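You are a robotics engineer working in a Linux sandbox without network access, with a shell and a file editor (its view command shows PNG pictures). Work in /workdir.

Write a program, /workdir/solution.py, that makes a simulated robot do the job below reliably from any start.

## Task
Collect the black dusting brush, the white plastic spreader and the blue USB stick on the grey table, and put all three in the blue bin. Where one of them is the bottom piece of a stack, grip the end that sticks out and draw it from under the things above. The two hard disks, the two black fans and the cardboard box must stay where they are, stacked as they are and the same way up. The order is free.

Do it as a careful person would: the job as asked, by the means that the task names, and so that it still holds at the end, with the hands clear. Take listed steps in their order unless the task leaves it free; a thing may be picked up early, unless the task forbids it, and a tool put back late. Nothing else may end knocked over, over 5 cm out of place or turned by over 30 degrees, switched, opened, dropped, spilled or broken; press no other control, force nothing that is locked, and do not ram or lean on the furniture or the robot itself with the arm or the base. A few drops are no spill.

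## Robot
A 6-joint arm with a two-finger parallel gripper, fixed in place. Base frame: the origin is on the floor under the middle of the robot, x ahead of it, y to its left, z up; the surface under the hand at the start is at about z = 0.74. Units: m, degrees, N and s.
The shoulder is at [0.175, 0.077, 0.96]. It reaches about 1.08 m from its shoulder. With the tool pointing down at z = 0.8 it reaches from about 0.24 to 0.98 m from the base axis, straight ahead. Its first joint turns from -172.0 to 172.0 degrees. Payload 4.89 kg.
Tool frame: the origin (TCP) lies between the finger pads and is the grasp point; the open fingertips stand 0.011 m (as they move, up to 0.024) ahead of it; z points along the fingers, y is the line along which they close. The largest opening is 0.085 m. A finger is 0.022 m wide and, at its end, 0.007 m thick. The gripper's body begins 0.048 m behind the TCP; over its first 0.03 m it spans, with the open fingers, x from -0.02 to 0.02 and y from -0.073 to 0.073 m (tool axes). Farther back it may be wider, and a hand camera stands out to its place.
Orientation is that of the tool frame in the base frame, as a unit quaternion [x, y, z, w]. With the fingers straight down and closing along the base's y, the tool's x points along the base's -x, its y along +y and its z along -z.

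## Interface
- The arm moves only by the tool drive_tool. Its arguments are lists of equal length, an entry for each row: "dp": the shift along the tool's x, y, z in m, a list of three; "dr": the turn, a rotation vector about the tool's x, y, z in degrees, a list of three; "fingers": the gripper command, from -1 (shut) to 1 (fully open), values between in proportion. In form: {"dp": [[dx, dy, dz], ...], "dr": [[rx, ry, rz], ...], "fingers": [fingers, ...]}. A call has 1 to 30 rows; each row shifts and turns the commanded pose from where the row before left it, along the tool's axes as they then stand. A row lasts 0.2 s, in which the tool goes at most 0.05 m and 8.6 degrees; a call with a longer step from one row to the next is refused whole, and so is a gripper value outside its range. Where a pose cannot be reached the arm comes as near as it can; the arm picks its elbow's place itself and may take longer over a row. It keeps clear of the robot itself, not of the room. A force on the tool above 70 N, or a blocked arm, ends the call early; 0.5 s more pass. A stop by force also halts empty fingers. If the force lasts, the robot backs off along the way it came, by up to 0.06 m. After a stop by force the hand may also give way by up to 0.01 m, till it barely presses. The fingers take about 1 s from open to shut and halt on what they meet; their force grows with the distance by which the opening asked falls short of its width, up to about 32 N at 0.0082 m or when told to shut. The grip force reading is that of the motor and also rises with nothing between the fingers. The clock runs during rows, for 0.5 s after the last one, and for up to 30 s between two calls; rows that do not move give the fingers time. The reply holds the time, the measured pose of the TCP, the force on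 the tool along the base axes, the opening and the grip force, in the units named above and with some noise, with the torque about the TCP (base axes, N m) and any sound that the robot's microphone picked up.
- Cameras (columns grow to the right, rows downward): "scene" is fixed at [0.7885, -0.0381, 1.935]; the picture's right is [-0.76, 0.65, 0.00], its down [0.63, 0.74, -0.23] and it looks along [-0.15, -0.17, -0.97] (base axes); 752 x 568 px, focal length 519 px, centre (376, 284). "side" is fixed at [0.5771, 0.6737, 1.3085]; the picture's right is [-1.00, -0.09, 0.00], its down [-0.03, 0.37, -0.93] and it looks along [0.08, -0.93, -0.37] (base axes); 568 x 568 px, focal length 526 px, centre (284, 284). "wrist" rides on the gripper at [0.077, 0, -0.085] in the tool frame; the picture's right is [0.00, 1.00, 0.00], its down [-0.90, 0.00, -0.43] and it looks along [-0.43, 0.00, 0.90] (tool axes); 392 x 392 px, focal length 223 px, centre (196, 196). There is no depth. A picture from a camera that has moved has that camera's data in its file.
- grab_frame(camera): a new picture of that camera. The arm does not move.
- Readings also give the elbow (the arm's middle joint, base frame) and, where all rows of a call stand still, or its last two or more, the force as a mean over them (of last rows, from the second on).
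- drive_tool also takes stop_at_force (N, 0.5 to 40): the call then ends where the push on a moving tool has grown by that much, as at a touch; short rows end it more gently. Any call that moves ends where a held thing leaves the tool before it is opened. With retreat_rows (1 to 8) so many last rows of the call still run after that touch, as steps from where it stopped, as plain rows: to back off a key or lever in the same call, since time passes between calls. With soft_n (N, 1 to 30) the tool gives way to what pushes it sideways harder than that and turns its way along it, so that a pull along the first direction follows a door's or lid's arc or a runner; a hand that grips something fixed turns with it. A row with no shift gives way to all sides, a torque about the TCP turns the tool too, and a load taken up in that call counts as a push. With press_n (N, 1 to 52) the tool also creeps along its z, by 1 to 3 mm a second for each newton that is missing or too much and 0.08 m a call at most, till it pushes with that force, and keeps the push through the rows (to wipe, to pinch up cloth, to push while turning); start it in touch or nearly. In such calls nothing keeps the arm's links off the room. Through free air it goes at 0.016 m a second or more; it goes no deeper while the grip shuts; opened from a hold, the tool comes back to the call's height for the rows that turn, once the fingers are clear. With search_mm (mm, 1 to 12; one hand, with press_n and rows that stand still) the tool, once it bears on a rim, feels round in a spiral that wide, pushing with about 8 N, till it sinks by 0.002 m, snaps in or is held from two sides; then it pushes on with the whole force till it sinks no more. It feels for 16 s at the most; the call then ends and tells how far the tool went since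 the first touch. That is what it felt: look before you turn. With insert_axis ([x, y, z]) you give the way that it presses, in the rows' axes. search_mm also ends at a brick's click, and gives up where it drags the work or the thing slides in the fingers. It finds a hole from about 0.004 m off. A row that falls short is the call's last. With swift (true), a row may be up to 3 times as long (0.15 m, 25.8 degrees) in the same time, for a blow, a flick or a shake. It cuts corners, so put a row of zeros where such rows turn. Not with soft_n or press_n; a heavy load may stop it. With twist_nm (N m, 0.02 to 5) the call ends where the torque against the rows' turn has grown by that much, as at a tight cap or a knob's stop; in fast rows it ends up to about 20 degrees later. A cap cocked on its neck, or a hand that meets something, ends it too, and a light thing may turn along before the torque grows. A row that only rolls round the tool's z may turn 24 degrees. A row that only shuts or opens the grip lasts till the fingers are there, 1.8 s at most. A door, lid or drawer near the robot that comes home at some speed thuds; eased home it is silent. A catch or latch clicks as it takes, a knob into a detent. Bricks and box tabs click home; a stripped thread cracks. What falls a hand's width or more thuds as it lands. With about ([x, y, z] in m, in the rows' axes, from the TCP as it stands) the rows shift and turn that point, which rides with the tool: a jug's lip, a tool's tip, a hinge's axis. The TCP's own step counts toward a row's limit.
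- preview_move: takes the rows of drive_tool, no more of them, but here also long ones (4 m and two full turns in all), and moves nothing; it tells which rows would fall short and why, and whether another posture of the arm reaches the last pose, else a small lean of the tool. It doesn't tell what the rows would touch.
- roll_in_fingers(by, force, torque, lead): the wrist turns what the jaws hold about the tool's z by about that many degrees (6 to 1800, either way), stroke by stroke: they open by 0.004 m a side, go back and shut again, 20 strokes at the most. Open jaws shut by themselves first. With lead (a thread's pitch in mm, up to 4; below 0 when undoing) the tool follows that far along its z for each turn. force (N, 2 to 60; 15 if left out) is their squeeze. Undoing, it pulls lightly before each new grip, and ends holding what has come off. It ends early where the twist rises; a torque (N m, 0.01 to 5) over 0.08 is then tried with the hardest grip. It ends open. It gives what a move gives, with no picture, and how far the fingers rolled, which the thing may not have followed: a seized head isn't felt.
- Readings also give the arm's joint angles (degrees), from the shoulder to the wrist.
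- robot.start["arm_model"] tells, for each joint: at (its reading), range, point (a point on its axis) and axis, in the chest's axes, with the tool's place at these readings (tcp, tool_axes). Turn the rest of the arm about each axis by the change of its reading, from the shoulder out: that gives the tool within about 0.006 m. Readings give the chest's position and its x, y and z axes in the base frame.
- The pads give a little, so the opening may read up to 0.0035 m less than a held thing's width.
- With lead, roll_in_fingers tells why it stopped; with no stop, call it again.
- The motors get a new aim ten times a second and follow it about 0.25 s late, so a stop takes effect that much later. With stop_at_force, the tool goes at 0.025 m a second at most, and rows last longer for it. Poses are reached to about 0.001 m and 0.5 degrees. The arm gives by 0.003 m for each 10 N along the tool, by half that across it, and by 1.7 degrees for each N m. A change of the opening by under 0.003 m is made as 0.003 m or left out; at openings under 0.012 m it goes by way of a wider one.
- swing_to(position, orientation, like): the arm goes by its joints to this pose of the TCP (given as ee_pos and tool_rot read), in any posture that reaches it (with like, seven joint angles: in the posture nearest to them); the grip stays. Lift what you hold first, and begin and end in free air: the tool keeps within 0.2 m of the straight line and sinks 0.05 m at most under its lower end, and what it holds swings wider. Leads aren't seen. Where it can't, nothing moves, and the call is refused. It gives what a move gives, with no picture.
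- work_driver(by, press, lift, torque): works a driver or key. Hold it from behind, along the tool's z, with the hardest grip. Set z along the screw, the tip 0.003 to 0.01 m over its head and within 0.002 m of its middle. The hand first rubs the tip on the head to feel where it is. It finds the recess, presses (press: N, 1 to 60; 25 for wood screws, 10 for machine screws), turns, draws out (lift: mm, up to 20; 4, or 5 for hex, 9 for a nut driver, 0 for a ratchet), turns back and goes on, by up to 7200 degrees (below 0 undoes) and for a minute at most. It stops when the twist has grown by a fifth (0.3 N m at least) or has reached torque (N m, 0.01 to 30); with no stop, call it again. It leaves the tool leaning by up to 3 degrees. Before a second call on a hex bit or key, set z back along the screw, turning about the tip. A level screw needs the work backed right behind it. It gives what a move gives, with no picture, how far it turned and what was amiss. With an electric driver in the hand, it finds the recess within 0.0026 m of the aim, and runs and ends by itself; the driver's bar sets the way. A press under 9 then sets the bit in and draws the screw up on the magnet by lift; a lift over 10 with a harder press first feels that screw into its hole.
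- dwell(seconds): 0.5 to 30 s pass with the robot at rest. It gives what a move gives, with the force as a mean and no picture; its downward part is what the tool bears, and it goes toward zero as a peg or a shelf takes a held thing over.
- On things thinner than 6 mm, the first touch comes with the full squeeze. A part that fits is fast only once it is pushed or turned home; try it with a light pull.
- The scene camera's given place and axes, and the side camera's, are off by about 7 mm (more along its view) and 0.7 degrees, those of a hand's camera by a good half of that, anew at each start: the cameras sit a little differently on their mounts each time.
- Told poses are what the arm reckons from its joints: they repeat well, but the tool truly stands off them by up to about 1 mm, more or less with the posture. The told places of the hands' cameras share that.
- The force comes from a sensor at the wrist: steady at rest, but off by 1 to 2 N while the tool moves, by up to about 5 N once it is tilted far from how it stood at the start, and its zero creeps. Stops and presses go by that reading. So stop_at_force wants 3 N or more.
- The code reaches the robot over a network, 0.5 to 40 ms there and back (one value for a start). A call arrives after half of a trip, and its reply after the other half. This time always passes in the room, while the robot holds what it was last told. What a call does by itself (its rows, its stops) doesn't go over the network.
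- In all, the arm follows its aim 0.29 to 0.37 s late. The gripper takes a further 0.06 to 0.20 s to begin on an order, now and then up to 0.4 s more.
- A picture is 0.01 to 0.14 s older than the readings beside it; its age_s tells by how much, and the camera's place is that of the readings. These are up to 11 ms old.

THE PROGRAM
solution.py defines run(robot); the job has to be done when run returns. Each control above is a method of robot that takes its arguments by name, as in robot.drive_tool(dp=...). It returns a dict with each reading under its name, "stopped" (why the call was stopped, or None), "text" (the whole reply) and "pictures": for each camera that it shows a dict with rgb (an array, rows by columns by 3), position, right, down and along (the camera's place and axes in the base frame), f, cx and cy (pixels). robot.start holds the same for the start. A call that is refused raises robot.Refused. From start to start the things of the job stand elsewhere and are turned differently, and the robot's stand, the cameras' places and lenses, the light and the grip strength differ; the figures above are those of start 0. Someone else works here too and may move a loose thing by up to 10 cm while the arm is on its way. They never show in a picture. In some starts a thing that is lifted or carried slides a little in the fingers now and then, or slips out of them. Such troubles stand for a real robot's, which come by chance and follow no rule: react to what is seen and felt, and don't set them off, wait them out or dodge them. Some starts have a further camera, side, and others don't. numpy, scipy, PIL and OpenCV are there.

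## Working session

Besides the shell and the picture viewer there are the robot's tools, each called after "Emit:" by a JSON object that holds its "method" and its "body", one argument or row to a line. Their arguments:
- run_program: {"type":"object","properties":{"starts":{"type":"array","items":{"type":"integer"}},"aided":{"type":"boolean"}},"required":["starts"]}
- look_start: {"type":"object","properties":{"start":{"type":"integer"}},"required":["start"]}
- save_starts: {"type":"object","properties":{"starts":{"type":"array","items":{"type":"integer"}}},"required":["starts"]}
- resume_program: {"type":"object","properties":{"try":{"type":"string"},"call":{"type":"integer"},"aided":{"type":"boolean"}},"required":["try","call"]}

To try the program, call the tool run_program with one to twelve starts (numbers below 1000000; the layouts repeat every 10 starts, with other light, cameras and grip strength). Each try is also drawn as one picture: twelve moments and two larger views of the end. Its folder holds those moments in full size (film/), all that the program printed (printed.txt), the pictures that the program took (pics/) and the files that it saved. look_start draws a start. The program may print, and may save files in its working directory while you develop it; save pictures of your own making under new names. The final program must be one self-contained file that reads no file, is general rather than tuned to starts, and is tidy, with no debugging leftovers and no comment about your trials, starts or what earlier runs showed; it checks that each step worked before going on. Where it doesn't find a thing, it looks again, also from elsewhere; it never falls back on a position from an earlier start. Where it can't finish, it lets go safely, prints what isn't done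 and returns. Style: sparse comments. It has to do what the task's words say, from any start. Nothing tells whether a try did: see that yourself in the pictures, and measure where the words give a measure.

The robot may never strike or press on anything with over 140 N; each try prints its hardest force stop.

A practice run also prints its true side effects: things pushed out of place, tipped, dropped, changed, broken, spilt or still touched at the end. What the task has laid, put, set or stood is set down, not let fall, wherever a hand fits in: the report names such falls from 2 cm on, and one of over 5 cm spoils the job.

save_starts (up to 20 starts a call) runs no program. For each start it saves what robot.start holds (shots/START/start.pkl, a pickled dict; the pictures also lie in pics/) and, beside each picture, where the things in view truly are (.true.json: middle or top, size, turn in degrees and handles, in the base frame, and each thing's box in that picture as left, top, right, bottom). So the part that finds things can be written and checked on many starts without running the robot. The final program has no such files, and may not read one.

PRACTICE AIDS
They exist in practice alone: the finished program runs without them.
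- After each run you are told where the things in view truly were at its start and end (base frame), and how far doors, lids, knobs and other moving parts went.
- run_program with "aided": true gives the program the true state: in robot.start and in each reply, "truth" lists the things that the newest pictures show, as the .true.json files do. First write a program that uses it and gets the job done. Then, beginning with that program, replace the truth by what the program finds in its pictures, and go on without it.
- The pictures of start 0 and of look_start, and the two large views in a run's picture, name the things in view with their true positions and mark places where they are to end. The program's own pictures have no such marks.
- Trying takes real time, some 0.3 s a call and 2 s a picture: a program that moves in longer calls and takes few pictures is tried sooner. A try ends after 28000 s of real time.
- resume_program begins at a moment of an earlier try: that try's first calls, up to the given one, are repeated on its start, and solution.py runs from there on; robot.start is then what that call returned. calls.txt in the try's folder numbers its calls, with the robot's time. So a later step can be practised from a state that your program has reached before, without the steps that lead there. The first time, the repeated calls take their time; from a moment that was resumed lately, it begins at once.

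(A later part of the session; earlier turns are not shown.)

Emit:
{"method": "run_program", "body": {
  "starts": [0,1,2,3,4,5,6,7],
  "aided": true
}}

```text
start 0: the program ran to its end; ended at 14 s after 11 calls; force stops 0; side effects: spreader is still touched; picture: runs/004_start0/film.png
truly, at the start (base frame, m): dusting brush middle [0.692, -0.467, 0.744], turned -135.0 degrees; blue spares bin middle [0.955, -0.114, 0.802], turned -87.0 degrees; paste spreader middle [0.53, -0.29, 0.743], turned -135.0 degrees; usb stick middle [0.403, -0.559, 0.744], turned -135.0 degrees; white-tagged hard disk middle [0.601, -0.559, 0.779], turned -135.0 degrees; yellow-tagged hard disk middle [0.601, -0.558, 0.753], turned -135.0 degrees; large case fan middle [0.474, -0.346, 0.753], turned -135.0 degrees; small case fan middle [0.474, -0.347, 0.776], turned -135.0 degrees; boxed dvd drive middle [0.318, -0.643, 0.767], turned -135.0 degrees; small fan rotor middle [0.474, -0.347, 0.777], turned to 0.0 degrees (shut 0.0, open 360.0); large fan rotor middle [0.474, -0.346, 0.754], turned to 0.0 degrees (shut 0.0, open 360.0)
truly, at the end (base frame, m): dusting brush middle [0.692, -0.467, 0.744], turned -135.0 degrees; blue spares bin middle [0.955, -0.114, 0.802], turned -87.0 degrees; paste spreader middle [0.559, -0.263, 0.745], turned -135.0 degrees; usb stick middle [0.403, -0.559, 0.744], turned -135.0 degrees; white-tagged hard disk middle [0.601, -0.559, 0.779], turned -135.0 degrees; yellow-tagged hard disk middle [0.601, -0.558, 0.753], turned -135.0 degrees; large case fan middle [0.503, -0.32, 0.754], turned -133.0 degrees; small case fan middle [0.503, -0.321, 0.777], turned -133.0 degrees; boxed dvd drive middle [0.318, -0.643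, 0.767], turned -135.0 degrees; small fan rotor middle [0.503, -0.321, 0.778], turned to 0.0 degrees (shut 0.0, open 360.0); large fan rotor middle [0.503, -0.32, 0.755], turned to -0.0 degrees (shut 0.0, open 360.0); computer mouse middle [0.601, -0.106, 0.759], turned -135.0 degrees
truly, parts that move: small fan rotor turns from 0 (shut) to 360 (open) degrees: 0 at the start, 0 to 0 on the way, 0 at the end; large fan rotor turns from 0 (shut) to 360 (open) degrees: 0 at the start, 0 to 0 on the way, -0 at the end
go [ 0.5406 -0.2794  0.99  ] -> [0.5407, -0.2791, 0.9897] [-44.1, 10.2, 0.0, 101.7, 112.0, 90.0, 27.8] [-0.3, 0.1, -0.1] 0.036 0.2 2.5
go [ 0.5406 -0.2794  0.78  ] -> [0.5395, -0.2795, 0.7801] [-44.2, 28.2, 0.0, 114.6, 142.9, 90.1, 90.9] [0.1, 0.3, 0.4] 0.036 0.1 4.8
    [('paste s', [0.53, -0.29, 0.743], -135.0, 0), ('large c', [0.474, -0.346, 0.753], -135.0, 1), ('small c', [0.474, -0.347, 0.776], -135.0, 1)]
stopped stopped in row 12: the force on the tool changed by as much as was asked; the commanded pose now lies on the row's line, as far along as the tool got
go [ 0.5406 -0.2794  0.755 ] -> [0.5412, -0.2797, 0.7631] [-44.1, 30.5, 0.0, 114.6, 145.2, 90.0, 90.9] [-0.2, 0.2, 1.1] 0.036 0.8 7.7
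go [ 0.5412 -0.2797  0.7651] -> [0.541, -0.2795, 0.7649] [-44.1, 30.3, 0.0, 114.3, 144.2, 90.1, 90.9] [-0.1, 0.2, 0.2] 0.036 0.1 8.6
grip -1 0.0081 31.9 [-0.1, 0.2, 0.3] 10.1
VARIANT 4 0.005 0
go [ 0.5399 -0.281   0.769 ] -> [0.54, -0.2811, 0.769] [-46.1, 29.4, 0.0, 115.4, 145.0, 86.0, 88.9] [0.0, 0.2, -1.0] 0.0081 31.9 11.2
    [('paste s', [0.53, -0.291, 0.746], -135.0, 4), ('large c', [0.474, -0.347, 0.754], -135.0, 2), ('small c', [0.473, -0.347, 0.777], -135.0, 2)]
go [ 0.5681 -0.2528  0.769 ] -> [0.5686, -0.2529, 0.7685] [-41.8, 30.5, 0.0, 113.2, 143.8, 86.1, 93.2] [-0.2, 0.2, -0.5] 0.0081 31.4 13.9
    [('paste s', [0.559, -0.263, 0.745], -135.0, 4), ('large c', [0.503, -0.32, 0.754], -133.0, 1), ('small c', [0.503, -0.321, 0.777], -133.0, 1)]

start 1: the program ran to its end; ended at 14 s after 11 calls; force stops 0; side effects: spreader is still touched; picture: runs/004_start1/film.png
truly, at the start (base frame, m): dusting brush middle [0.763, -0.467, 0.744], turned -135.0 degrees; blue spares bin middle [1.011, -0.114, 0.802], turned 34.0 degrees; paste spreader middle [0.601, -0.29, 0.743], turned -135.0 degrees; usb stick middle [0.474, -0.559, 0.744], turned -135.0 degrees; white-tagged hard disk middle [0.672, -0.559, 0.779], turned -135.0 degrees; yellow-tagged hard disk middle [0.671, -0.558, 0.753], turned -135.0 degrees; large case fan middle [0.544, -0.346, 0.753], turned -135.0 degrees; small case fan middle [0.544, -0.347, 0.776], turned -135.0 degrees; boxed dvd drive middle [0.389, -0.643, 0.767], turned -135.0 degrees; small fan rotor middle [0.544, -0.347, 0.777], turned to 0.0 degrees (shut 0.0, open 360.0); large fan rotor middle [0.544, -0.346, 0.754], turned to 0.0 degrees (shut 0.0, open 360.0)
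truly, at the end (base frame, m): dusting brush middle [0.763, -0.467, 0.744], turned -135.0 degrees; blue spares bin middle [1.011, -0.114, 0.802], turned 34.0 degrees; paste spreader middle [0.628, -0.263, 0.748], turned -135.0 degrees; usb stick middle [0.474, -0.559, 0.744], turned -135.0 degrees; white-tagged hard disk middle [0.672, -0.559, 0.779], turned -135.0 degrees; yellow-tagged hard disk middle [0.671, -0.558, 0.753], turned -135.0 degrees; large case fan middle [0.564, -0.324, 0.754], turned -137.0 degrees; small case fan middle [0.564, -0.325, 0.777], turned -137.0 degrees; boxed dvd drive middle [0.389, -0.643, 0.767], turned -135.0 degrees; small fan rotor middle [0.564, -0.325, 0.778], turned to 0.0 degrees (shut 0.0, open 360.0); large fan rotor middle [0.564, -0.324, 0.755], turned to 0.0 degrees (shut 0.0, open 360.0); computer mouse middle [0.672, -0.106, 0.759], turned -135.0 degrees
truly, parts that move: small fan rotor turns from 0 (shut) to 360 (open) degrees: 0 at the start, 0 to 0 on the way, 0 at the end; large fan rotor turns from 0 (shut) to 360 (open) degrees: 0 at the start, -0.1 to 0 on the way, 0 at the end
go [ 0.6116 -0.2794  0.99  ] -> [0.6115, -0.2789, 0.9896] [-39.3, 18.5, 0.0, 91.0, 109.3, 90.2, 32.8] [0.1, 0.0, -0.4] 0.0369 0.1 2.7
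go [ 0.6116 -0.2794  0.78  ] -> [0.6124, -0.28, 0.78] [-39.5, 34.2, 0.0, 103.4, 137.9, 89.8, 95.4] [0.1, 0.2, 0.2] 0.0369 0.1 5.0
    [('paste s', [0.601, -0.29, 0.743], -135.0, 0), ('large c', [0.544, -0.346, 0.753], -135.0, 1), ('small c', [0.544, -0.347, 0.776], -135.0, 1)]
stopped stopped in row 12: the force on the tool changed by as much as was asked; the commanded pose now lies on the row's line, as far along as the tool got
go [ 0.6116 -0.2794  0.755 ] -> [0.6119, -0.2788, 0.7631] [-39.3, 36.0, 0.0, 103.5, 139.4, 89.9, 95.4] [-0.9, 0.1, 1.2] 0.0369 0.1 8.0
go [ 0.6119 -0.2788  0.7651] -> [0.612, -0.2788, 0.7651] [-39.4, 35.8, 0.0, 103.5, 139.2, 89.9, 95.9] [0.2, -0.2, 0.1] 0.0369 0.0 8.9
grip -1 0.0081 36.7 [0.2, -0.2, 0.0] 10.4
VARIANT 8 0.005 0
go [ 0.609  -0.2817  0.7727] -> [0.6089, -0.2819, 0.7727] [-42.9, 34.2, 0.0, 105.7, 140.5, 82.1, 91.9] [0.4, 0.0, -0.1] 0.0081 36.5 11.7
    [('paste s', [0.6, -0.291, 0.748], -135.0, 8), ('large c', [0.543, -0.347, 0.755], -135.0, 2), ('small c', [0.543, -0.348, 0.778], -135.0, 2)]
go [ 0.6373 -0.2534  0.7727] -> [0.6369, -0.2537, 0.7723] [-39.1, 35.5, 0.0, 103.3, 139.5, 82.2, 95.8] [-0.5, -0.2, -0.8] 0.0081 36.3 14.2
    [('paste s', [0.628, -0.263, 0.748], -135.0, 8), ('large c', [0.564, -0.324, 0.754], -137.0, 2), ('small c', [0.564, -0.325, 0.777], -137.0, 2)]

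start 2: the program ran to its end; ended at 15 s after 11 calls; force stops 0; side effects: spreader is still touched; picture: runs/004_start2/film.png
truly, at the start (base frame, m): dusting brush middle [0.692, -0.397, 0.744], turned -135.0 degrees; blue spares bin middle [0.969, -0.132, 0.802], turned -51.0 degrees; paste spreader middle [0.53, -0.22, 0.743], turned -135.0 degrees; usb stick middle [0.403, -0.488, 0.744], turned -135.0 degrees; white-tagged hard disk middle [0.601, -0.488, 0.779], turned -135.0 degrees; yellow-tagged hard disk middle [0.601, -0.487, 0.753], turned -135.0 degrees; large case fan middle [0.474, -0.276, 0.753], turned -135.0 degrees; small case fan middle [0.474, -0.276, 0.776], turned -135.0 degrees; boxed dvd drive middle [0.318, -0.573, 0.767], turned -135.0 degrees
truly, at the end (base frame, m): dusting brush middle [0.692, -0.397, 0.744], turned -135.0 degrees; blue spares bin middle [0.969, -0.132, 0.802], turned -51.0 degrees; paste spreader middle [0.557, -0.193, 0.753], turned -135.0 degrees; usb stick middle [0.403, -0.488, 0.744], turned -135.0 degrees; white-tagged hard disk middle [0.601, -0.488, 0.779], turned -135.0 degrees; yellow-tagged hard disk middle [0.601, -0.487, 0.753], turned -135.0 degrees; large case fan middle [0.474, -0.276, 0.752], turned -135.0 degrees; small case fan middle [0.472, -0.277, 0.775], turned -136.0 degrees; boxed dvd drive middle [0.318, -0.573, 0.767], turned -135.0 degrees; small fan rotor middle [0.472, -0.277, 0.776], turned to 0.0 degrees (shut 0.0, open 360.0); large fan rotor middle [0.474, -0.276, 0.753], turned to -0.0 degrees (shut 0.0, open 360.0); computer mouse middle [0.601, -0.035, 0.759], turned -135.0 degrees
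truly, parts that move: small fan rotor turns from 0 (shut) to 360 (open) degrees: 0 at the start, 0 to 0 on the way, 0 at the end; large fan rotor turns from 0 (shut) to 360 (open) degrees: 0 at the start, 0 to 0 on the way, -0 at the end
go [ 0.5406 -0.2094  0.99  ] -> [0.5402, -0.2092, 0.9898] [-38.4, 6.0, 0.0, 106.6, 112.7, 90.0, 33.7] [-0.2, -0.4, -0.6] 0.036 0.0 3.1
go [ 0.5406 -0.2094  0.78  ] -> [0.5405, -0.2094, 0.7804] [-38.4, 25.4, 0.0, 119.8, 145.2, 89.8, 96.5] [0.2, -0.2, 0.7] 0.036 0.2 5.4
    [('paste s', [0.53, -0.22, 0.743], -135.0, 0), ('large c', [0.474, -0.276, 0.753], -135.0, 1), ('small c', [0.474, -0.276, 0.776], -135.0, 1)]
stopped stopped in row 12: the force on the tool changed by as much as was asked; the commanded pose now lies on the row's line, as far along as the tool got
go [ 0.5406 -0.2094  0.755 ] -> [0.5404, -0.2096, 0.7631] [-38.3, 27.7, 0.0, 119.9, 147.3, 90.2, 96.6] [-0.2, 0.1, 0.6] 0.036 0.1 8.3
go [ 0.5404 -0.2096  0.7651] -> [0.5402, -0.2095, 0.7652] [-38.5, 27.3, 0.0, 120.1, 147.6, 89.8, 96.9] [-0.1, 0.1, 0.2] 0.036 0.0 9.2
grip -1 0.008 35.1 [0.3, -0.1, 0.2] 10.7
VARIANT 14 0.005 0
go [ 0.5349 -0.2151  0.7778] -> [0.5352, -0.2146, 0.7771] [-45.8, 24.8, 0.0, 123.2, 147.9, 76.5, 89.1] [-0.2, -0.3, -1.5] 0.008 35.3 12.3
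    [('paste s', [0.529, -0.221, 0.752], -135.0, 13), ('large c', [0.472, -0.277, 0.756], -135.0, 3), ('small c', [0.471, -0.278, 0.779], -135.0, 3)]
go [ 0.5632 -0.1868  0.7778] -> [0.563, -0.1866, 0.7781] [-41.4, 26.0, 0.0, 121.4, 148.2, 75.9, 93.6] [-0.6, 0.2, -0.2] 0.008 34.6 14.7
    [('paste s', [0.557, -0.193, 0.753], -135.0, 14), ('large c', [0.474, -0.276, 0.752], -135.0, 0), ('small c', [0.472, -0.277, 0.775], -136.0, 0)]

start 3: the program ran to its end; ended at 12 s after 11 calls; force stops 0; side effects: spreader is still touched; picture: runs/004_start3/film.png
truly, at the start (base frame, m): dusting brush middle [0.763, -0.397, 0.744], turned -135.0 degrees; blue spares bin middle [0.929, 0.03, 0.802], turned -94.0 degrees; paste spreader middle [0.6, -0.22, 0.743], turned -135.0 degrees; usb stick middle [0.474, -0.488, 0.744], turned -135.0 degrees; white-tagged hard disk middle [0.672, -0.488, 0.779], turned -135.0 degrees; yellow-tagged hard disk middle [0.671, -0.488, 0.753], turned -135.0 degrees; large case fan middle [0.544, -0.276, 0.753], turned -135.0 degrees; small case fan middle [0.544, -0.276, 0.776], turned -135.0 degrees; boxed dvd drive middle [0.389, -0.573, 0.767], turned -135.0 degrees
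truly, at the end (base frame, m): dusting brush middle [0.763, -0.397, 0.744], turned -135.0 degrees; blue spares bin middle [0.929, 0.03, 0.802], turned -94.0 degrees; paste spreader middle [0.628, -0.191, 0.743], turned -135.0 degrees; usb stick middle [0.474, -0.488, 0.744], turned -135.0 degrees; white-tagged hard disk middle [0.672, -0.488, 0.779], turned -135.0 degrees; yellow-tagged hard disk middle [0.671, -0.488, 0.753], turned -135.0 degrees; large case fan middle [0.562, -0.257, 0.753], turned -135.0 degrees; small case fan middle [0.562, -0.258, 0.776], turned -135.0 degrees; boxed dvd drive middle [0.389, -0.573, 0.767], turned -135.0 degrees; large fan rotor middle [0.562, -0.257, 0.754], turned to 0.1 degrees (shut 0.0, open 360.0); small fan rotor middle [0.562, -0.258, 0.777], turned to 0.0 degrees (shut 0.0, open 360.0); computer mouse middle [0.672, -0.035, 0.759], turned -135.0 degrees
truly, parts that move: small fan rotor turns from 0 (shut) to 360 (open) degrees: 0 at the start, 0 to 0 on the way, 0 at the end; large fan rotor turns from 0 (shut) to 360 (open) degrees: 0 at the start, 0 to 0.1 on the way, 0.1 at the end
go [ 0.6106 -0.2094  0.99  ] -> [0.6105, -0.2104, 0.9906] [-34.0, 14.6, 0.0, 96.1, 110.7, 90.1, 38.0] [0.3, -0.6, 0.6] 0.036 0.1 3.1
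go [ 0.6106 -0.2094  0.78  ] -> [0.6106, -0.2082, 0.7797] [-33.9, 31.4, 0.0, 108.7, 140.1, 89.9, 101.2] [0.4, -0.5, -0.3] 0.0356 0.1 5.3
    [('paste s', [0.6, -0.22, 0.743], -135.0, 0), ('large c', [0.544, -0.276, 0.753], -135.0, 1), ('small c', [0.544, -0.276, 0.776], -135.0, 1)]
stopped stopped in row 12: the force on the tool changed by as much as was asked; the commanded pose now lies on the row's line, as far along as the tool got
go [ 0.6106 -0.2094  0.755 ] -> [0.6104, -0.2093, 0.7623] [-34.0, 33.4, 0.0, 109.0, 142.5, 89.8, 101.0] [0.7, -0.4, 1.2] 0.036 0.0 8.1
go [ 0.6104 -0.2093  0.7643] -> [0.6105, -0.2092, 0.7644] [-33.8, 33.2, 0.0, 108.9, 142.1, 90.4, 101.2] [0.7, -0.3, 0.4] 0.036 0.1 8.9
grip -1 0.0081 35.0 [0.6, -0.5, 0.7] 10.3
VARIANT 0 0.045 0
go [ 0.6104 -0.2093  0.7643] -> [0.6104, -0.2093, 0.7648] [-34.0, 33.1, 0.0, 109.0, 142.2, 90.0, 101.0] [0.2, -0.4, 1.2] 0.0081 35.2 11.1
    [('paste s', [0.6, -0.22, 0.743], -135.0, 1), ('large c', [0.544, -0.276, 0.753], -135.0, 1), ('small c', [0.544, -0.276, 0.776], -135.0, 1)]
go [ 0.6387 -0.181   0.7643] -> [0.6384, -0.1809, 0.764] [-30.1, 34.8, 0.0, 105.9, 140.6, 90.0, 104.9] [-0.3, -1.2, 0.7] 0.0081 34.5 12.0
    [('paste s', [0.628, -0.191, 0.743], -135.0, 0), ('large c', [0.562, -0.257, 0.753], -135.0, 1), ('small c', [0.562, -0.258, 0.776], -135.0, 1)]

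start 4: the program ran to its end; ended at 13 s after 11 calls; force stops 0; side effects: spreader is still touched; picture: runs/004_start4/film.png
truly, at the start (base frame, m): dusting brush middle [0.728, -0.432, 0.744], turned -135.0 degrees; blue spares bin middle [0.967, 0.022, 0.802], turned 14.0 degrees; paste spreader middle [0.565, -0.255, 0.743], turned -135.0 degrees; usb stick middle [0.439, -0.523, 0.744], turned -135.0 degrees; white-tagged hard disk middle [0.637, -0.523, 0.779], turned -135.0 degrees; yellow-tagged hard disk middle [0.636, -0.523, 0.753], turned -135.0 degrees; large case fan middle [0.509, -0.311, 0.753], turned -135.0 degrees; small case fan middle [0.509, -0.311, 0.776], turned -135.0 degrees; boxed dvd drive middle [0.354, -0.608, 0.767], turned -135.0 degrees; computer mouse middle [0.636, -0.071, 0.759], turned -135.0 degrees
truly, at the end (base frame, m): dusting brush middle [0.728, -0.432, 0.744], turned -135.0 degrees; blue spares bin middle [0.967, 0.022, 0.802], turned 14.0 degrees; paste spreader middle [0.592, -0.226, 0.748], turned -135.0 degrees; usb stick middle [0.439, -0.523, 0.744], turned -135.0 degrees; white-tagged hard disk middle [0.637, -0.523, 0.779], turned -135.0 degrees; yellow-tagged hard disk middle [0.636, -0.523, 0.753], turned -135.0 degrees; large case fan middle [0.511, -0.31, 0.752], turned -136.0 degrees; small case fan middle [0.511, -0.31, 0.775], turned -136.0 degrees; boxed dvd drive middle [0.354, -0.608, 0.767], turned -135.0 degrees; small fan rotor middle [0.511, -0.31, 0.776], turned to 0.0 degrees (shut 0.0, open 360.0); large fan rotor middle [0.511, -0.31, 0.753], turned to 0.1 degrees (shut 0.0, open 360.0); computer mouse middle [0.636, -0.071, 0.759], turned -135.0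 degrees
truly, parts that move: small fan rotor turns from 0 (shut) to 360 (open) degrees: 0 at the start, 0 to 0 on the way, 0 at the end; large fan rotor turns from 0 (shut) to 360 (open) degrees: 0 at the start, 0 to 0.1 on the way, 0.1 at the end
go [ 0.5756 -0.2444  0.99  ] -> [0.5753, -0.2443, 0.9896] [-38.9, 12.2, 0.0, 99.3, 111.4, 90.1, 33.0] [-0.2, 0.1, 0.1] 0.0363 0.1 2.8
go [ 0.5756 -0.2444  0.78  ] -> [0.5764, -0.2449, 0.7807] [-39.0, 29.7, 0.0, 111.6, 141.3, 89.8, 96.0] [0.0, -0.1, 0.0] 0.0363 0.1 5.1
    [('paste s', [0.565, -0.255, 0.743], -135.0, 0), ('large c', [0.509, -0.311, 0.753], -135.0, 1), ('small c', [0.509, -0.311, 0.776], -135.0, 1)]
stopped stopped in row 11: the force on the tool changed by as much as was asked; the commanded pose now lies on the row's line, as far along as the tool got
go [ 0.5756 -0.2444  0.755 ] -> [0.5751, -0.2437, 0.7633] [-39.0, 31.6, 0.0, 112.2, 143.8, 89.8, 95.9] [-0.1, 0.0, 0.5] 0.0363 0.1 7.9
go [ 0.5751 -0.2437  0.7653] -> [0.5751, -0.2435, 0.7653] [-38.8, 31.4, 0.0, 112.4, 144.1, 90.2, 96.1] [-0.2, 0.3, 0.0] 0.0363 0.1 8.7
grip -1 0.008 35.4 [-0.4, 0.2, -0.3] 10.4
VARIANT 8 0.045 0
go [ 0.5722 -0.2466  0.7729] -> [0.5728, -0.2473, 0.7728] [-42.9, 29.9, 0.0, 113.8, 143.8, 82.0, 92.1] [0.2, 0.2, -0.3] 0.008 35.5 11.6
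    [('paste s', [0.564, -0.256, 0.748], -135.0, 8), ('large c', [0.508, -0.312, 0.755], -135.0, 2), ('small c', [0.508, -0.313, 0.778], -135.0, 2)]
go [ 0.6005 -0.2183  0.7729] -> [0.6001, -0.2175, 0.7724] [-38.7, 31.0, 0.0, 112.1, 143.8, 82.0, 96.6] [0.2, 0.0, 0.1] 0.008 36.0 12.5
    [('paste s', [0.591, -0.226, 0.748], -135.0, 8), ('large c', [0.511, -0.31, 0.752], -136.0, 0), ('small c', [0.511, -0.31, 0.775], -136.0, 0)]

start 5: the program ran to its end; ended at 13 s after 11 calls; force stops 0; side effects: spreader is still touched; picture: runs/004_start5/film.png
truly, at the start (base frame, m): dusting brush middle [0.728, -0.432, 0.744], turned -135.0 degrees; blue spares bin middle [0.914, -0.016, 0.802], turned -172.0 degrees; paste spreader middle [0.565, -0.255, 0.743], turned -135.0 degrees; usb stick middle [0.439, -0.523, 0.744], turned -135.0 degrees; white-tagged hard disk middle [0.637, -0.523, 0.779], turned -135.0 degrees; yellow-tagged hard disk middle [0.636, -0.523, 0.753], turned -135.0 degrees; large case fan middle [0.509, -0.311, 0.753], turned -135.0 degrees; small case fan middle [0.509, -0.311, 0.776], turned -135.0 degrees; boxed dvd drive middle [0.354, -0.608, 0.767], turned -135.0 degrees; small fan rotor middle [0.509, -0.311, 0.777], turned to 0.0 degrees (shut 0.0, open 360.0); large fan rotor middle [0.509, -0.311, 0.754], turned to 0.0 degrees (shut 0.0, open 360.0)
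truly, at the end (base frame, m): dusting brush middle [0.728, -0.432, 0.744], turned -135.0 degrees; blue spares bin middle [0.914, -0.016, 0.802], turned -172.0 degrees; paste spreader middle [0.593, -0.227, 0.748], turned -135.0 degrees; usb stick middle [0.439, -0.523, 0.744], turned -135.0 degrees; white-tagged hard disk middle [0.637, -0.523, 0.779], turned -135.0 degrees; yellow-tagged hard disk middle [0.636, -0.523, 0.753], turned -135.0 degrees; large case fan middle [0.535, -0.285, 0.756], turned -136.0 degrees; small case fan middle [0.534, -0.286, 0.779], turned -135.0 degrees; boxed dvd drive middle [0.354, -0.608, 0.767], turned -135.0 degrees; large fan rotor middle [0.535, -0.285, 0.757], turned to 0.2 degrees (shut 0.0, open 360.0); small fan rotor middle [0.534, -0.286, 0.78], turned to 0.0 degrees (shut 0.0, open 360.0); computer mouse middle [0.636, -0.071, 0.759], turned -135.0 degrees
truly, parts that move: small fan rotor turns from 0 (shut) to 360 (open) degrees: 0 at the start, 0 to 0 on the way, 0 at the end; large fan rotor turns from 0 (shut) to 360 (open) degrees: 0 at the start, 0 to 0.2 on the way, 0.2 at the end
go [ 0.5756 -0.2444  0.99  ] -> [0.5752, -0.244, 0.9896] [-39.0, 12.2, 0.0, 99.3, 111.4, 89.9, 32.8] [-0.4, 0.4, -0.4] 0.0361 0.1 2.6
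go [ 0.5756 -0.2444  0.78  ] -> [0.5767, -0.2458, 0.7801] [-39.0, 29.9, 0.0, 111.6, 141.5, 90.0, 96.3] [-0.7, -0.2, 0.3] 0.0361 0.0 4.9
    [('paste s', [0.565, -0.255, 0.743], -135.0, 0), ('large c', [0.509, -0.311, 0.753], -135.0, 1), ('small c', [0.509, -0.311, 0.776], -135.0, 1)]
stopped stopped in row 12: the force on the tool changed by as much as was asked; the commanded pose now lies on the row's line, as far along as the tool got
go [ 0.5756 -0.2444  0.755 ] -> [0.5758, -0.2451, 0.7629] [-39.0, 31.8, 0.0, 112.1, 143.9, 90.0, 96.1] [-0.2, 0.1, 0.6] 0.0361 0.0 7.8
go [ 0.5758 -0.2451  0.7649] -> [0.5756, -0.2449, 0.7648] [-39.0, 31.5, 0.0, 112.1, 143.7, 90.0, 96.1] [-0.5, 0.2, 0.1] 0.0361 0.0 8.6
grip -1 0.008 28.8 [-0.3, -0.1, 0.0] 10.1
VARIANT 0 0.005 0.005
go [ 0.5758 -0.2451  0.7699] -> [0.5757, -0.2449, 0.7692] [-39.0, 31.0, 0.0, 112.0, 143.1, 89.9, 96.1] [-0.6, -0.2, -1.0] 0.008 28.5 11.1
    [('paste s', [0.565, -0.255, 0.747], -135.0, 0), ('large c', [0.509, -0.311, 0.756], -135.0, 3), ('small c', [0.508, -0.312, 0.779], -135.0, 3)]
go [ 0.6041 -0.2168  0.7699] -> [0.6038, -0.2167, 0.77] [-35.0, 32.2, 0.0, 109.5, 141.8, 89.9, 99.6] [-1.1, -0.3, -1.5] 0.008 29.0 13.3
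    [('paste s', [0.593, -0.227, 0.748], -135.0, 0), ('large c', [0.535, -0.285, 0.756], -136.0, 4), ('small c', [0.534, -0.286, 0.779], -135.0, 4)]

start 6: the program ran to its end; ended at 12 s after 11 calls; force stops 0; side effects: spreader is still touched; picture: runs/004_start6/film.png
truly, at the start (base frame, m): dusting brush middle [0.728, -0.432, 0.744], turned -135.0 degrees; blue spares bin middle [0.902, 0.062, 0.802], turned -119.0 degrees; paste spreader middle [0.565, -0.255, 0.743], turned -135.0 degrees; usb stick middle [0.438, -0.523, 0.744], turned -135.0 degrees; white-tagged hard disk middle [0.637, -0.523, 0.779], turned -135.0 degrees; yellow-tagged hard disk middle [0.636, -0.523, 0.753], turned -135.0 degrees; large case fan middle [0.509, -0.311, 0.753], turned -135.0 degrees; small case fan middle [0.509, -0.311, 0.776], turned -135.0 degrees; boxed dvd drive middle [0.354, -0.608, 0.767], turned -135.0 degrees; small fan rotor middle [0.509, -0.311, 0.777], turned to 0.0 degrees (shut 0.0, open 360.0); large fan rotor middle [0.509, -0.311, 0.754], turned to 0.0 degrees (shut 0.0, open 360.0)
truly, at the end (base frame, m): dusting brush middle [0.728, -0.432, 0.744], turned -135.0 degrees; blue spares bin middle [0.902, 0.062, 0.802], turned -119.0 degrees; paste spreader middle [0.593, -0.227, 0.745], turned -135.0 degrees; usb stick middle [0.438, -0.523, 0.744], turned -135.0 degrees; white-tagged hard disk middle [0.637, -0.523, 0.779], turned -135.0 degrees; yellow-tagged hard disk middle [0.636, -0.523, 0.753], turned -135.0 degrees; large case fan middle [0.534, -0.285, 0.754], turned -136.0 degrees; small case fan middle [0.534, -0.285, 0.777], turned -137.0 degrees; boxed dvd drive middle [0.354, -0.608, 0.767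], turned -135.0 degrees; small fan rotor middle [0.534, -0.285, 0.777], turned to 0.0 degrees (shut 0.0, open 360.0); large fan rotor middle [0.534, -0.285, 0.754], turned to -1.1 degrees (shut 0.0, open 360.0); computer mouse middle [0.636, -0.071, 0.759], turned -135.0 degrees
truly, parts that move: small fan rotor turns from 0 (shut) to 360 (open) degrees: 0 at the start, 0 to 0 on the way, 0 at the end; large fan rotor turns from 0 (shut) to 360 (open) degrees: 0 at the start, -1.1 to 0 on the way, -1.1 at the end
go [ 0.5756 -0.2444  0.99  ] -> [0.5756, -0.2443, 0.9892] [-38.9, 12.2, 0.0, 99.4, 111.7, 90.2, 33.2] [-0.2, 0.5, 0.6] 0.036 0.1 2.5
go [ 0.5756 -0.2444  0.78  ] -> [0.5753, -0.2438, 0.7807] [-39.0, 29.7, 0.0, 111.5, 140.6, 89.7, 96.0] [-0.2, 0.7, 0.7] 0.036 0.0 4.8
    [('paste s', [0.565, -0.255, 0.743], -135.0, 0), ('large c', [0.509, -0.311, 0.753], -135.0, 1), ('small c', [0.509, -0.311, 0.776], -135.0, 1)]
stopped stopped in row 11: the force on the tool changed by as much as was asked; the commanded pose now lies on the row's line, as far along as the tool got
go [ 0.5756 -0.2444  0.755 ] -> [0.5758, -0.244, 0.7632] [-38.9, 31.7, 0.0, 112.2, 143.9, 89.9, 96.1] [0.6, 0.1, 1.0] 0.036 0.0 7.6
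go [ 0.5758 -0.244   0.7652] -> [0.5753, -0.2439, 0.7651] [-39.0, 31.4, 0.0, 112.2, 143.7, 89.9, 96.1] [0.0, 0.4, 0.1] 0.036 0.0 8.5
grip -1 0.0082 38.7 [0.1, 0.7, 0.2] 10.0
VARIANT 4 0.045 0
go [ 0.5745 -0.2453  0.7691] -> [0.5747, -0.2459, 0.7692] [-40.8, 30.7, 0.0, 112.8, 143.5, 86.2, 94.3] [-0.7, 0.0, -0.3] 0.0082 39.1 11.1
    [('paste s', [0.565, -0.255, 0.746], -135.0, 4), ('large c', [0.509, -0.312, 0.754], -135.0, 2), ('small c', [0.508, -0.312, 0.777], -135.0, 2)]
go [ 0.6027 -0.2171  0.7691] -> [0.6028, -0.2169, 0.7691] [-36.7, 31.8, 0.0, 110.9, 143.5, 86.0, 98.3] [-0.6, -0.3, -0.4] 0.0082 38.5 12.0
    [('paste s', [0.593, -0.227, 0.745], -135.0, 4), ('large c', [0.534, -0.285, 0.754], -136.0, 1), ('small c', [0.534, -0.285, 0.777], -137.0, 1)]

start 7: the program ran to its end; ended at 13 s after 11 calls; force stops 0; side effects: spreader is still touched; picture: runs/004_start7/film.png
truly, at the start (base frame, m): dusting brush middle [0.763, -0.397, 0.744], turned -135.0 degrees; blue spares bin middle [1.022, -0.124, 0.802], turned -50.0 degrees; paste spreader middle [0.6, -0.22, 0.743], turned -135.0 degrees; usb stick middle [0.474, -0.488, 0.744], turned -135.0 degrees; white-tagged hard disk middle [0.672, -0.488, 0.779], turned -135.0 degrees; yellow-tagged hard disk middle [0.671, -0.488, 0.753], turned -135.0 degrees; large case fan middle [0.544, -0.276, 0.753], turned -135.0 degrees; small case fan middle [0.544, -0.276, 0.776], turned -135.0 degrees; boxed dvd drive middle [0.389, -0.573, 0.767], turned -135.0 degrees; computer mouse middle [0.672, -0.035, 0.759], turned -135.0 degrees
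truly, at the end (base frame, m): dusting brush middle [0.763, -0.397, 0.744], turned -135.0 degrees; blue spares bin middle [1.022, -0.124, 0.802], turned -50.0 degrees; paste spreader middle [0.642, -0.178, 0.743], turned -135.0 degrees; usb stick middle [0.474, -0.488, 0.744], turned -135.0 degrees; white-tagged hard disk middle [0.672, -0.488, 0.779], turned -135.0 degrees; yellow-tagged hard disk middle [0.671, -0.488, 0.753], turned -135.0 degrees; large case fan middle [0.544, -0.276, 0.753], turned -135.0 degrees; small case fan middle [0.544, -0.276, 0.776], turned -135.0 degrees; boxed dvd drive middle [0.389, -0.573, 0.767], turned -135.0 degrees; computer mouse middle [0.672, -0.035, 0.759], turned -135.0 degrees; large fan rotor middle [0.544, -0.276, 0.754], turned to -0.0 degrees (shut 0.0, open 360.0); small fan rotor middle [0.544, -0.276, 0.777], turned to 0.0 degrees (shut 0.0, open 360.0)
truly, parts that move: small fan rotor turns from 0 (shut) to 360 (open) degrees: 0 at the start, 0 to 0 on the way, 0 at the end; large fan rotor turns from 0 (shut) to 360 (open) degrees: 0 at the start, 0 to 0 on the way, -0 at the end
go [ 0.6106 -0.2094  0.99  ] -> [0.6113, -0.2098, 0.9905] [-33.9, 14.7, 0.0, 95.9, 110.5, 90.2, 38.2] [-0.2, 0.2, 0.7] 0.0358 0.1 2.5
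go [ 0.6106 -0.2094  0.78  ] -> [0.6105, -0.2089, 0.78] [-33.9, 31.4, 0.0, 108.6, 140.1, 90.0, 101.0] [0.4, 0.2, 0.5] 0.0358 0.1 4.8
    [('paste s', [0.6, -0.22, 0.743], -135.0, 0), ('large c', [0.544, -0.276, 0.753], -135.0, 1), ('small c', [0.544, -0.276, 0.776], -135.0, 1)]
stopped stopped in row 12: the force on the tool changed by as much as was asked; the commanded pose now lies on the row's line, as far along as the tool got
go [ 0.6106 -0.2094  0.755 ] -> [0.6104, -0.2088, 0.7629] [-33.9, 33.3, 0.0, 109.0, 142.3, 90.0, 100.9] [0.4, 0.0, 0.8] 0.0358 0.0 7.7
go [ 0.6104 -0.2088  0.7649] -> [0.6105, -0.2086, 0.7647] [-33.9, 33.1, 0.0, 109.0, 142.1, 90.0, 100.9] [-0.1, 0.2, -0.1] 0.0358 0.1 8.6
grip -1 0.008 35.4 [0.0, 0.5, -0.3] 10.1
VARIANT 0 0.1 0
go [ 0.6104 -0.2088  0.7649] -> [0.6106, -0.2087, 0.7647] [-33.9, 33.1, 0.0, 109.0, 142.1, 90.0, 101.4] [0.4, 0.2, -0.2] 0.008 35.3 10.9
    [('paste s', [0.6, -0.219, 0.743], -135.0, 0), ('large c', [0.544, -0.276, 0.753], -135.0, 1), ('small c', [0.544, -0.276, 0.776], -135.0, 1)]
    [('paste s', [0.642, -0.178, 0.743], -135.0, 0), ('large c', [0.544, -0.276, 0.753], -135.0, 1), ('small c', [0.544, -0.276, 0.776], -135.0, 1)]
```

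```bash
cd /workdir; cat > dev/meas.py <<'EOF'
import json,numpy as np,cv2
def cam(p):
    c=json.load(open(p+'.json')); c={k:np.array(v) for k,v in c.items()}; c['rgb']=cv2.imread(p+'.png'); return c
def rect(c,ctr,yaw,z,L,W,res):
    u=np.arange(-L,L,res); v=np.arange(-W,W,res); U,V=np.meshgrid(u,v)
    P=np.stack([ctr[0]+U*np.cos(yaw)-V*np.sin(yaw),ctr[1]+U*np.sin(yaw)+V*np.cos(yaw),U*0+z],-1)-c['position']
    d=P@c['along']
    im=cv2.remap(c['rgb'],(c['cx']-.5+c['f']*(P@c['right'])/d).astype('f4'),(c['cy']-.5+c['f']*(P@c['down'])/d).astype('f4'),cv2.INTER_CUBIC)
    im=((im/255.)**.7*255).astype('u1')
    for x in np.arange(-.09,.091,.01):
        X=int((x+L)/res); cv2.line(im,(X,0),(X,12),(0,255,255)); cv2.putText(im,str(int(round(x*1000))),(X-10,24),0,.4,(0,255,255))
    for y in np.arange(-.02,.021,.01):
        Y=int((y+W)/res); cv2.line(im,(0,Y),(14,Y),(0,255,255))
    return im
r=np.radians
ims=[rect(cam('runs/003_start0/pics/058_wrist'),(.697,-.445),r(-135),.748,.1,.025,.000125),
rect(cam('runs/002_start0/pics/008_wrist'),(.692,-.467),r(-135),.748,.1,.025,.000125),
rect(cam('runs/003_start0/pics/028_wrist'),(.567,-.251),r(-134),.744,.1,.018,.000125),
rect(cam('runs/002_start0/pics/029_wrist'),(.403,-.559),r(-135),.749,.1,.018,.000125)]
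cv2.imwrite('/tmp/m_a.png',np.vstack(ims))
EOF
python3 dev/meas.py
```

```text
(no output)
```

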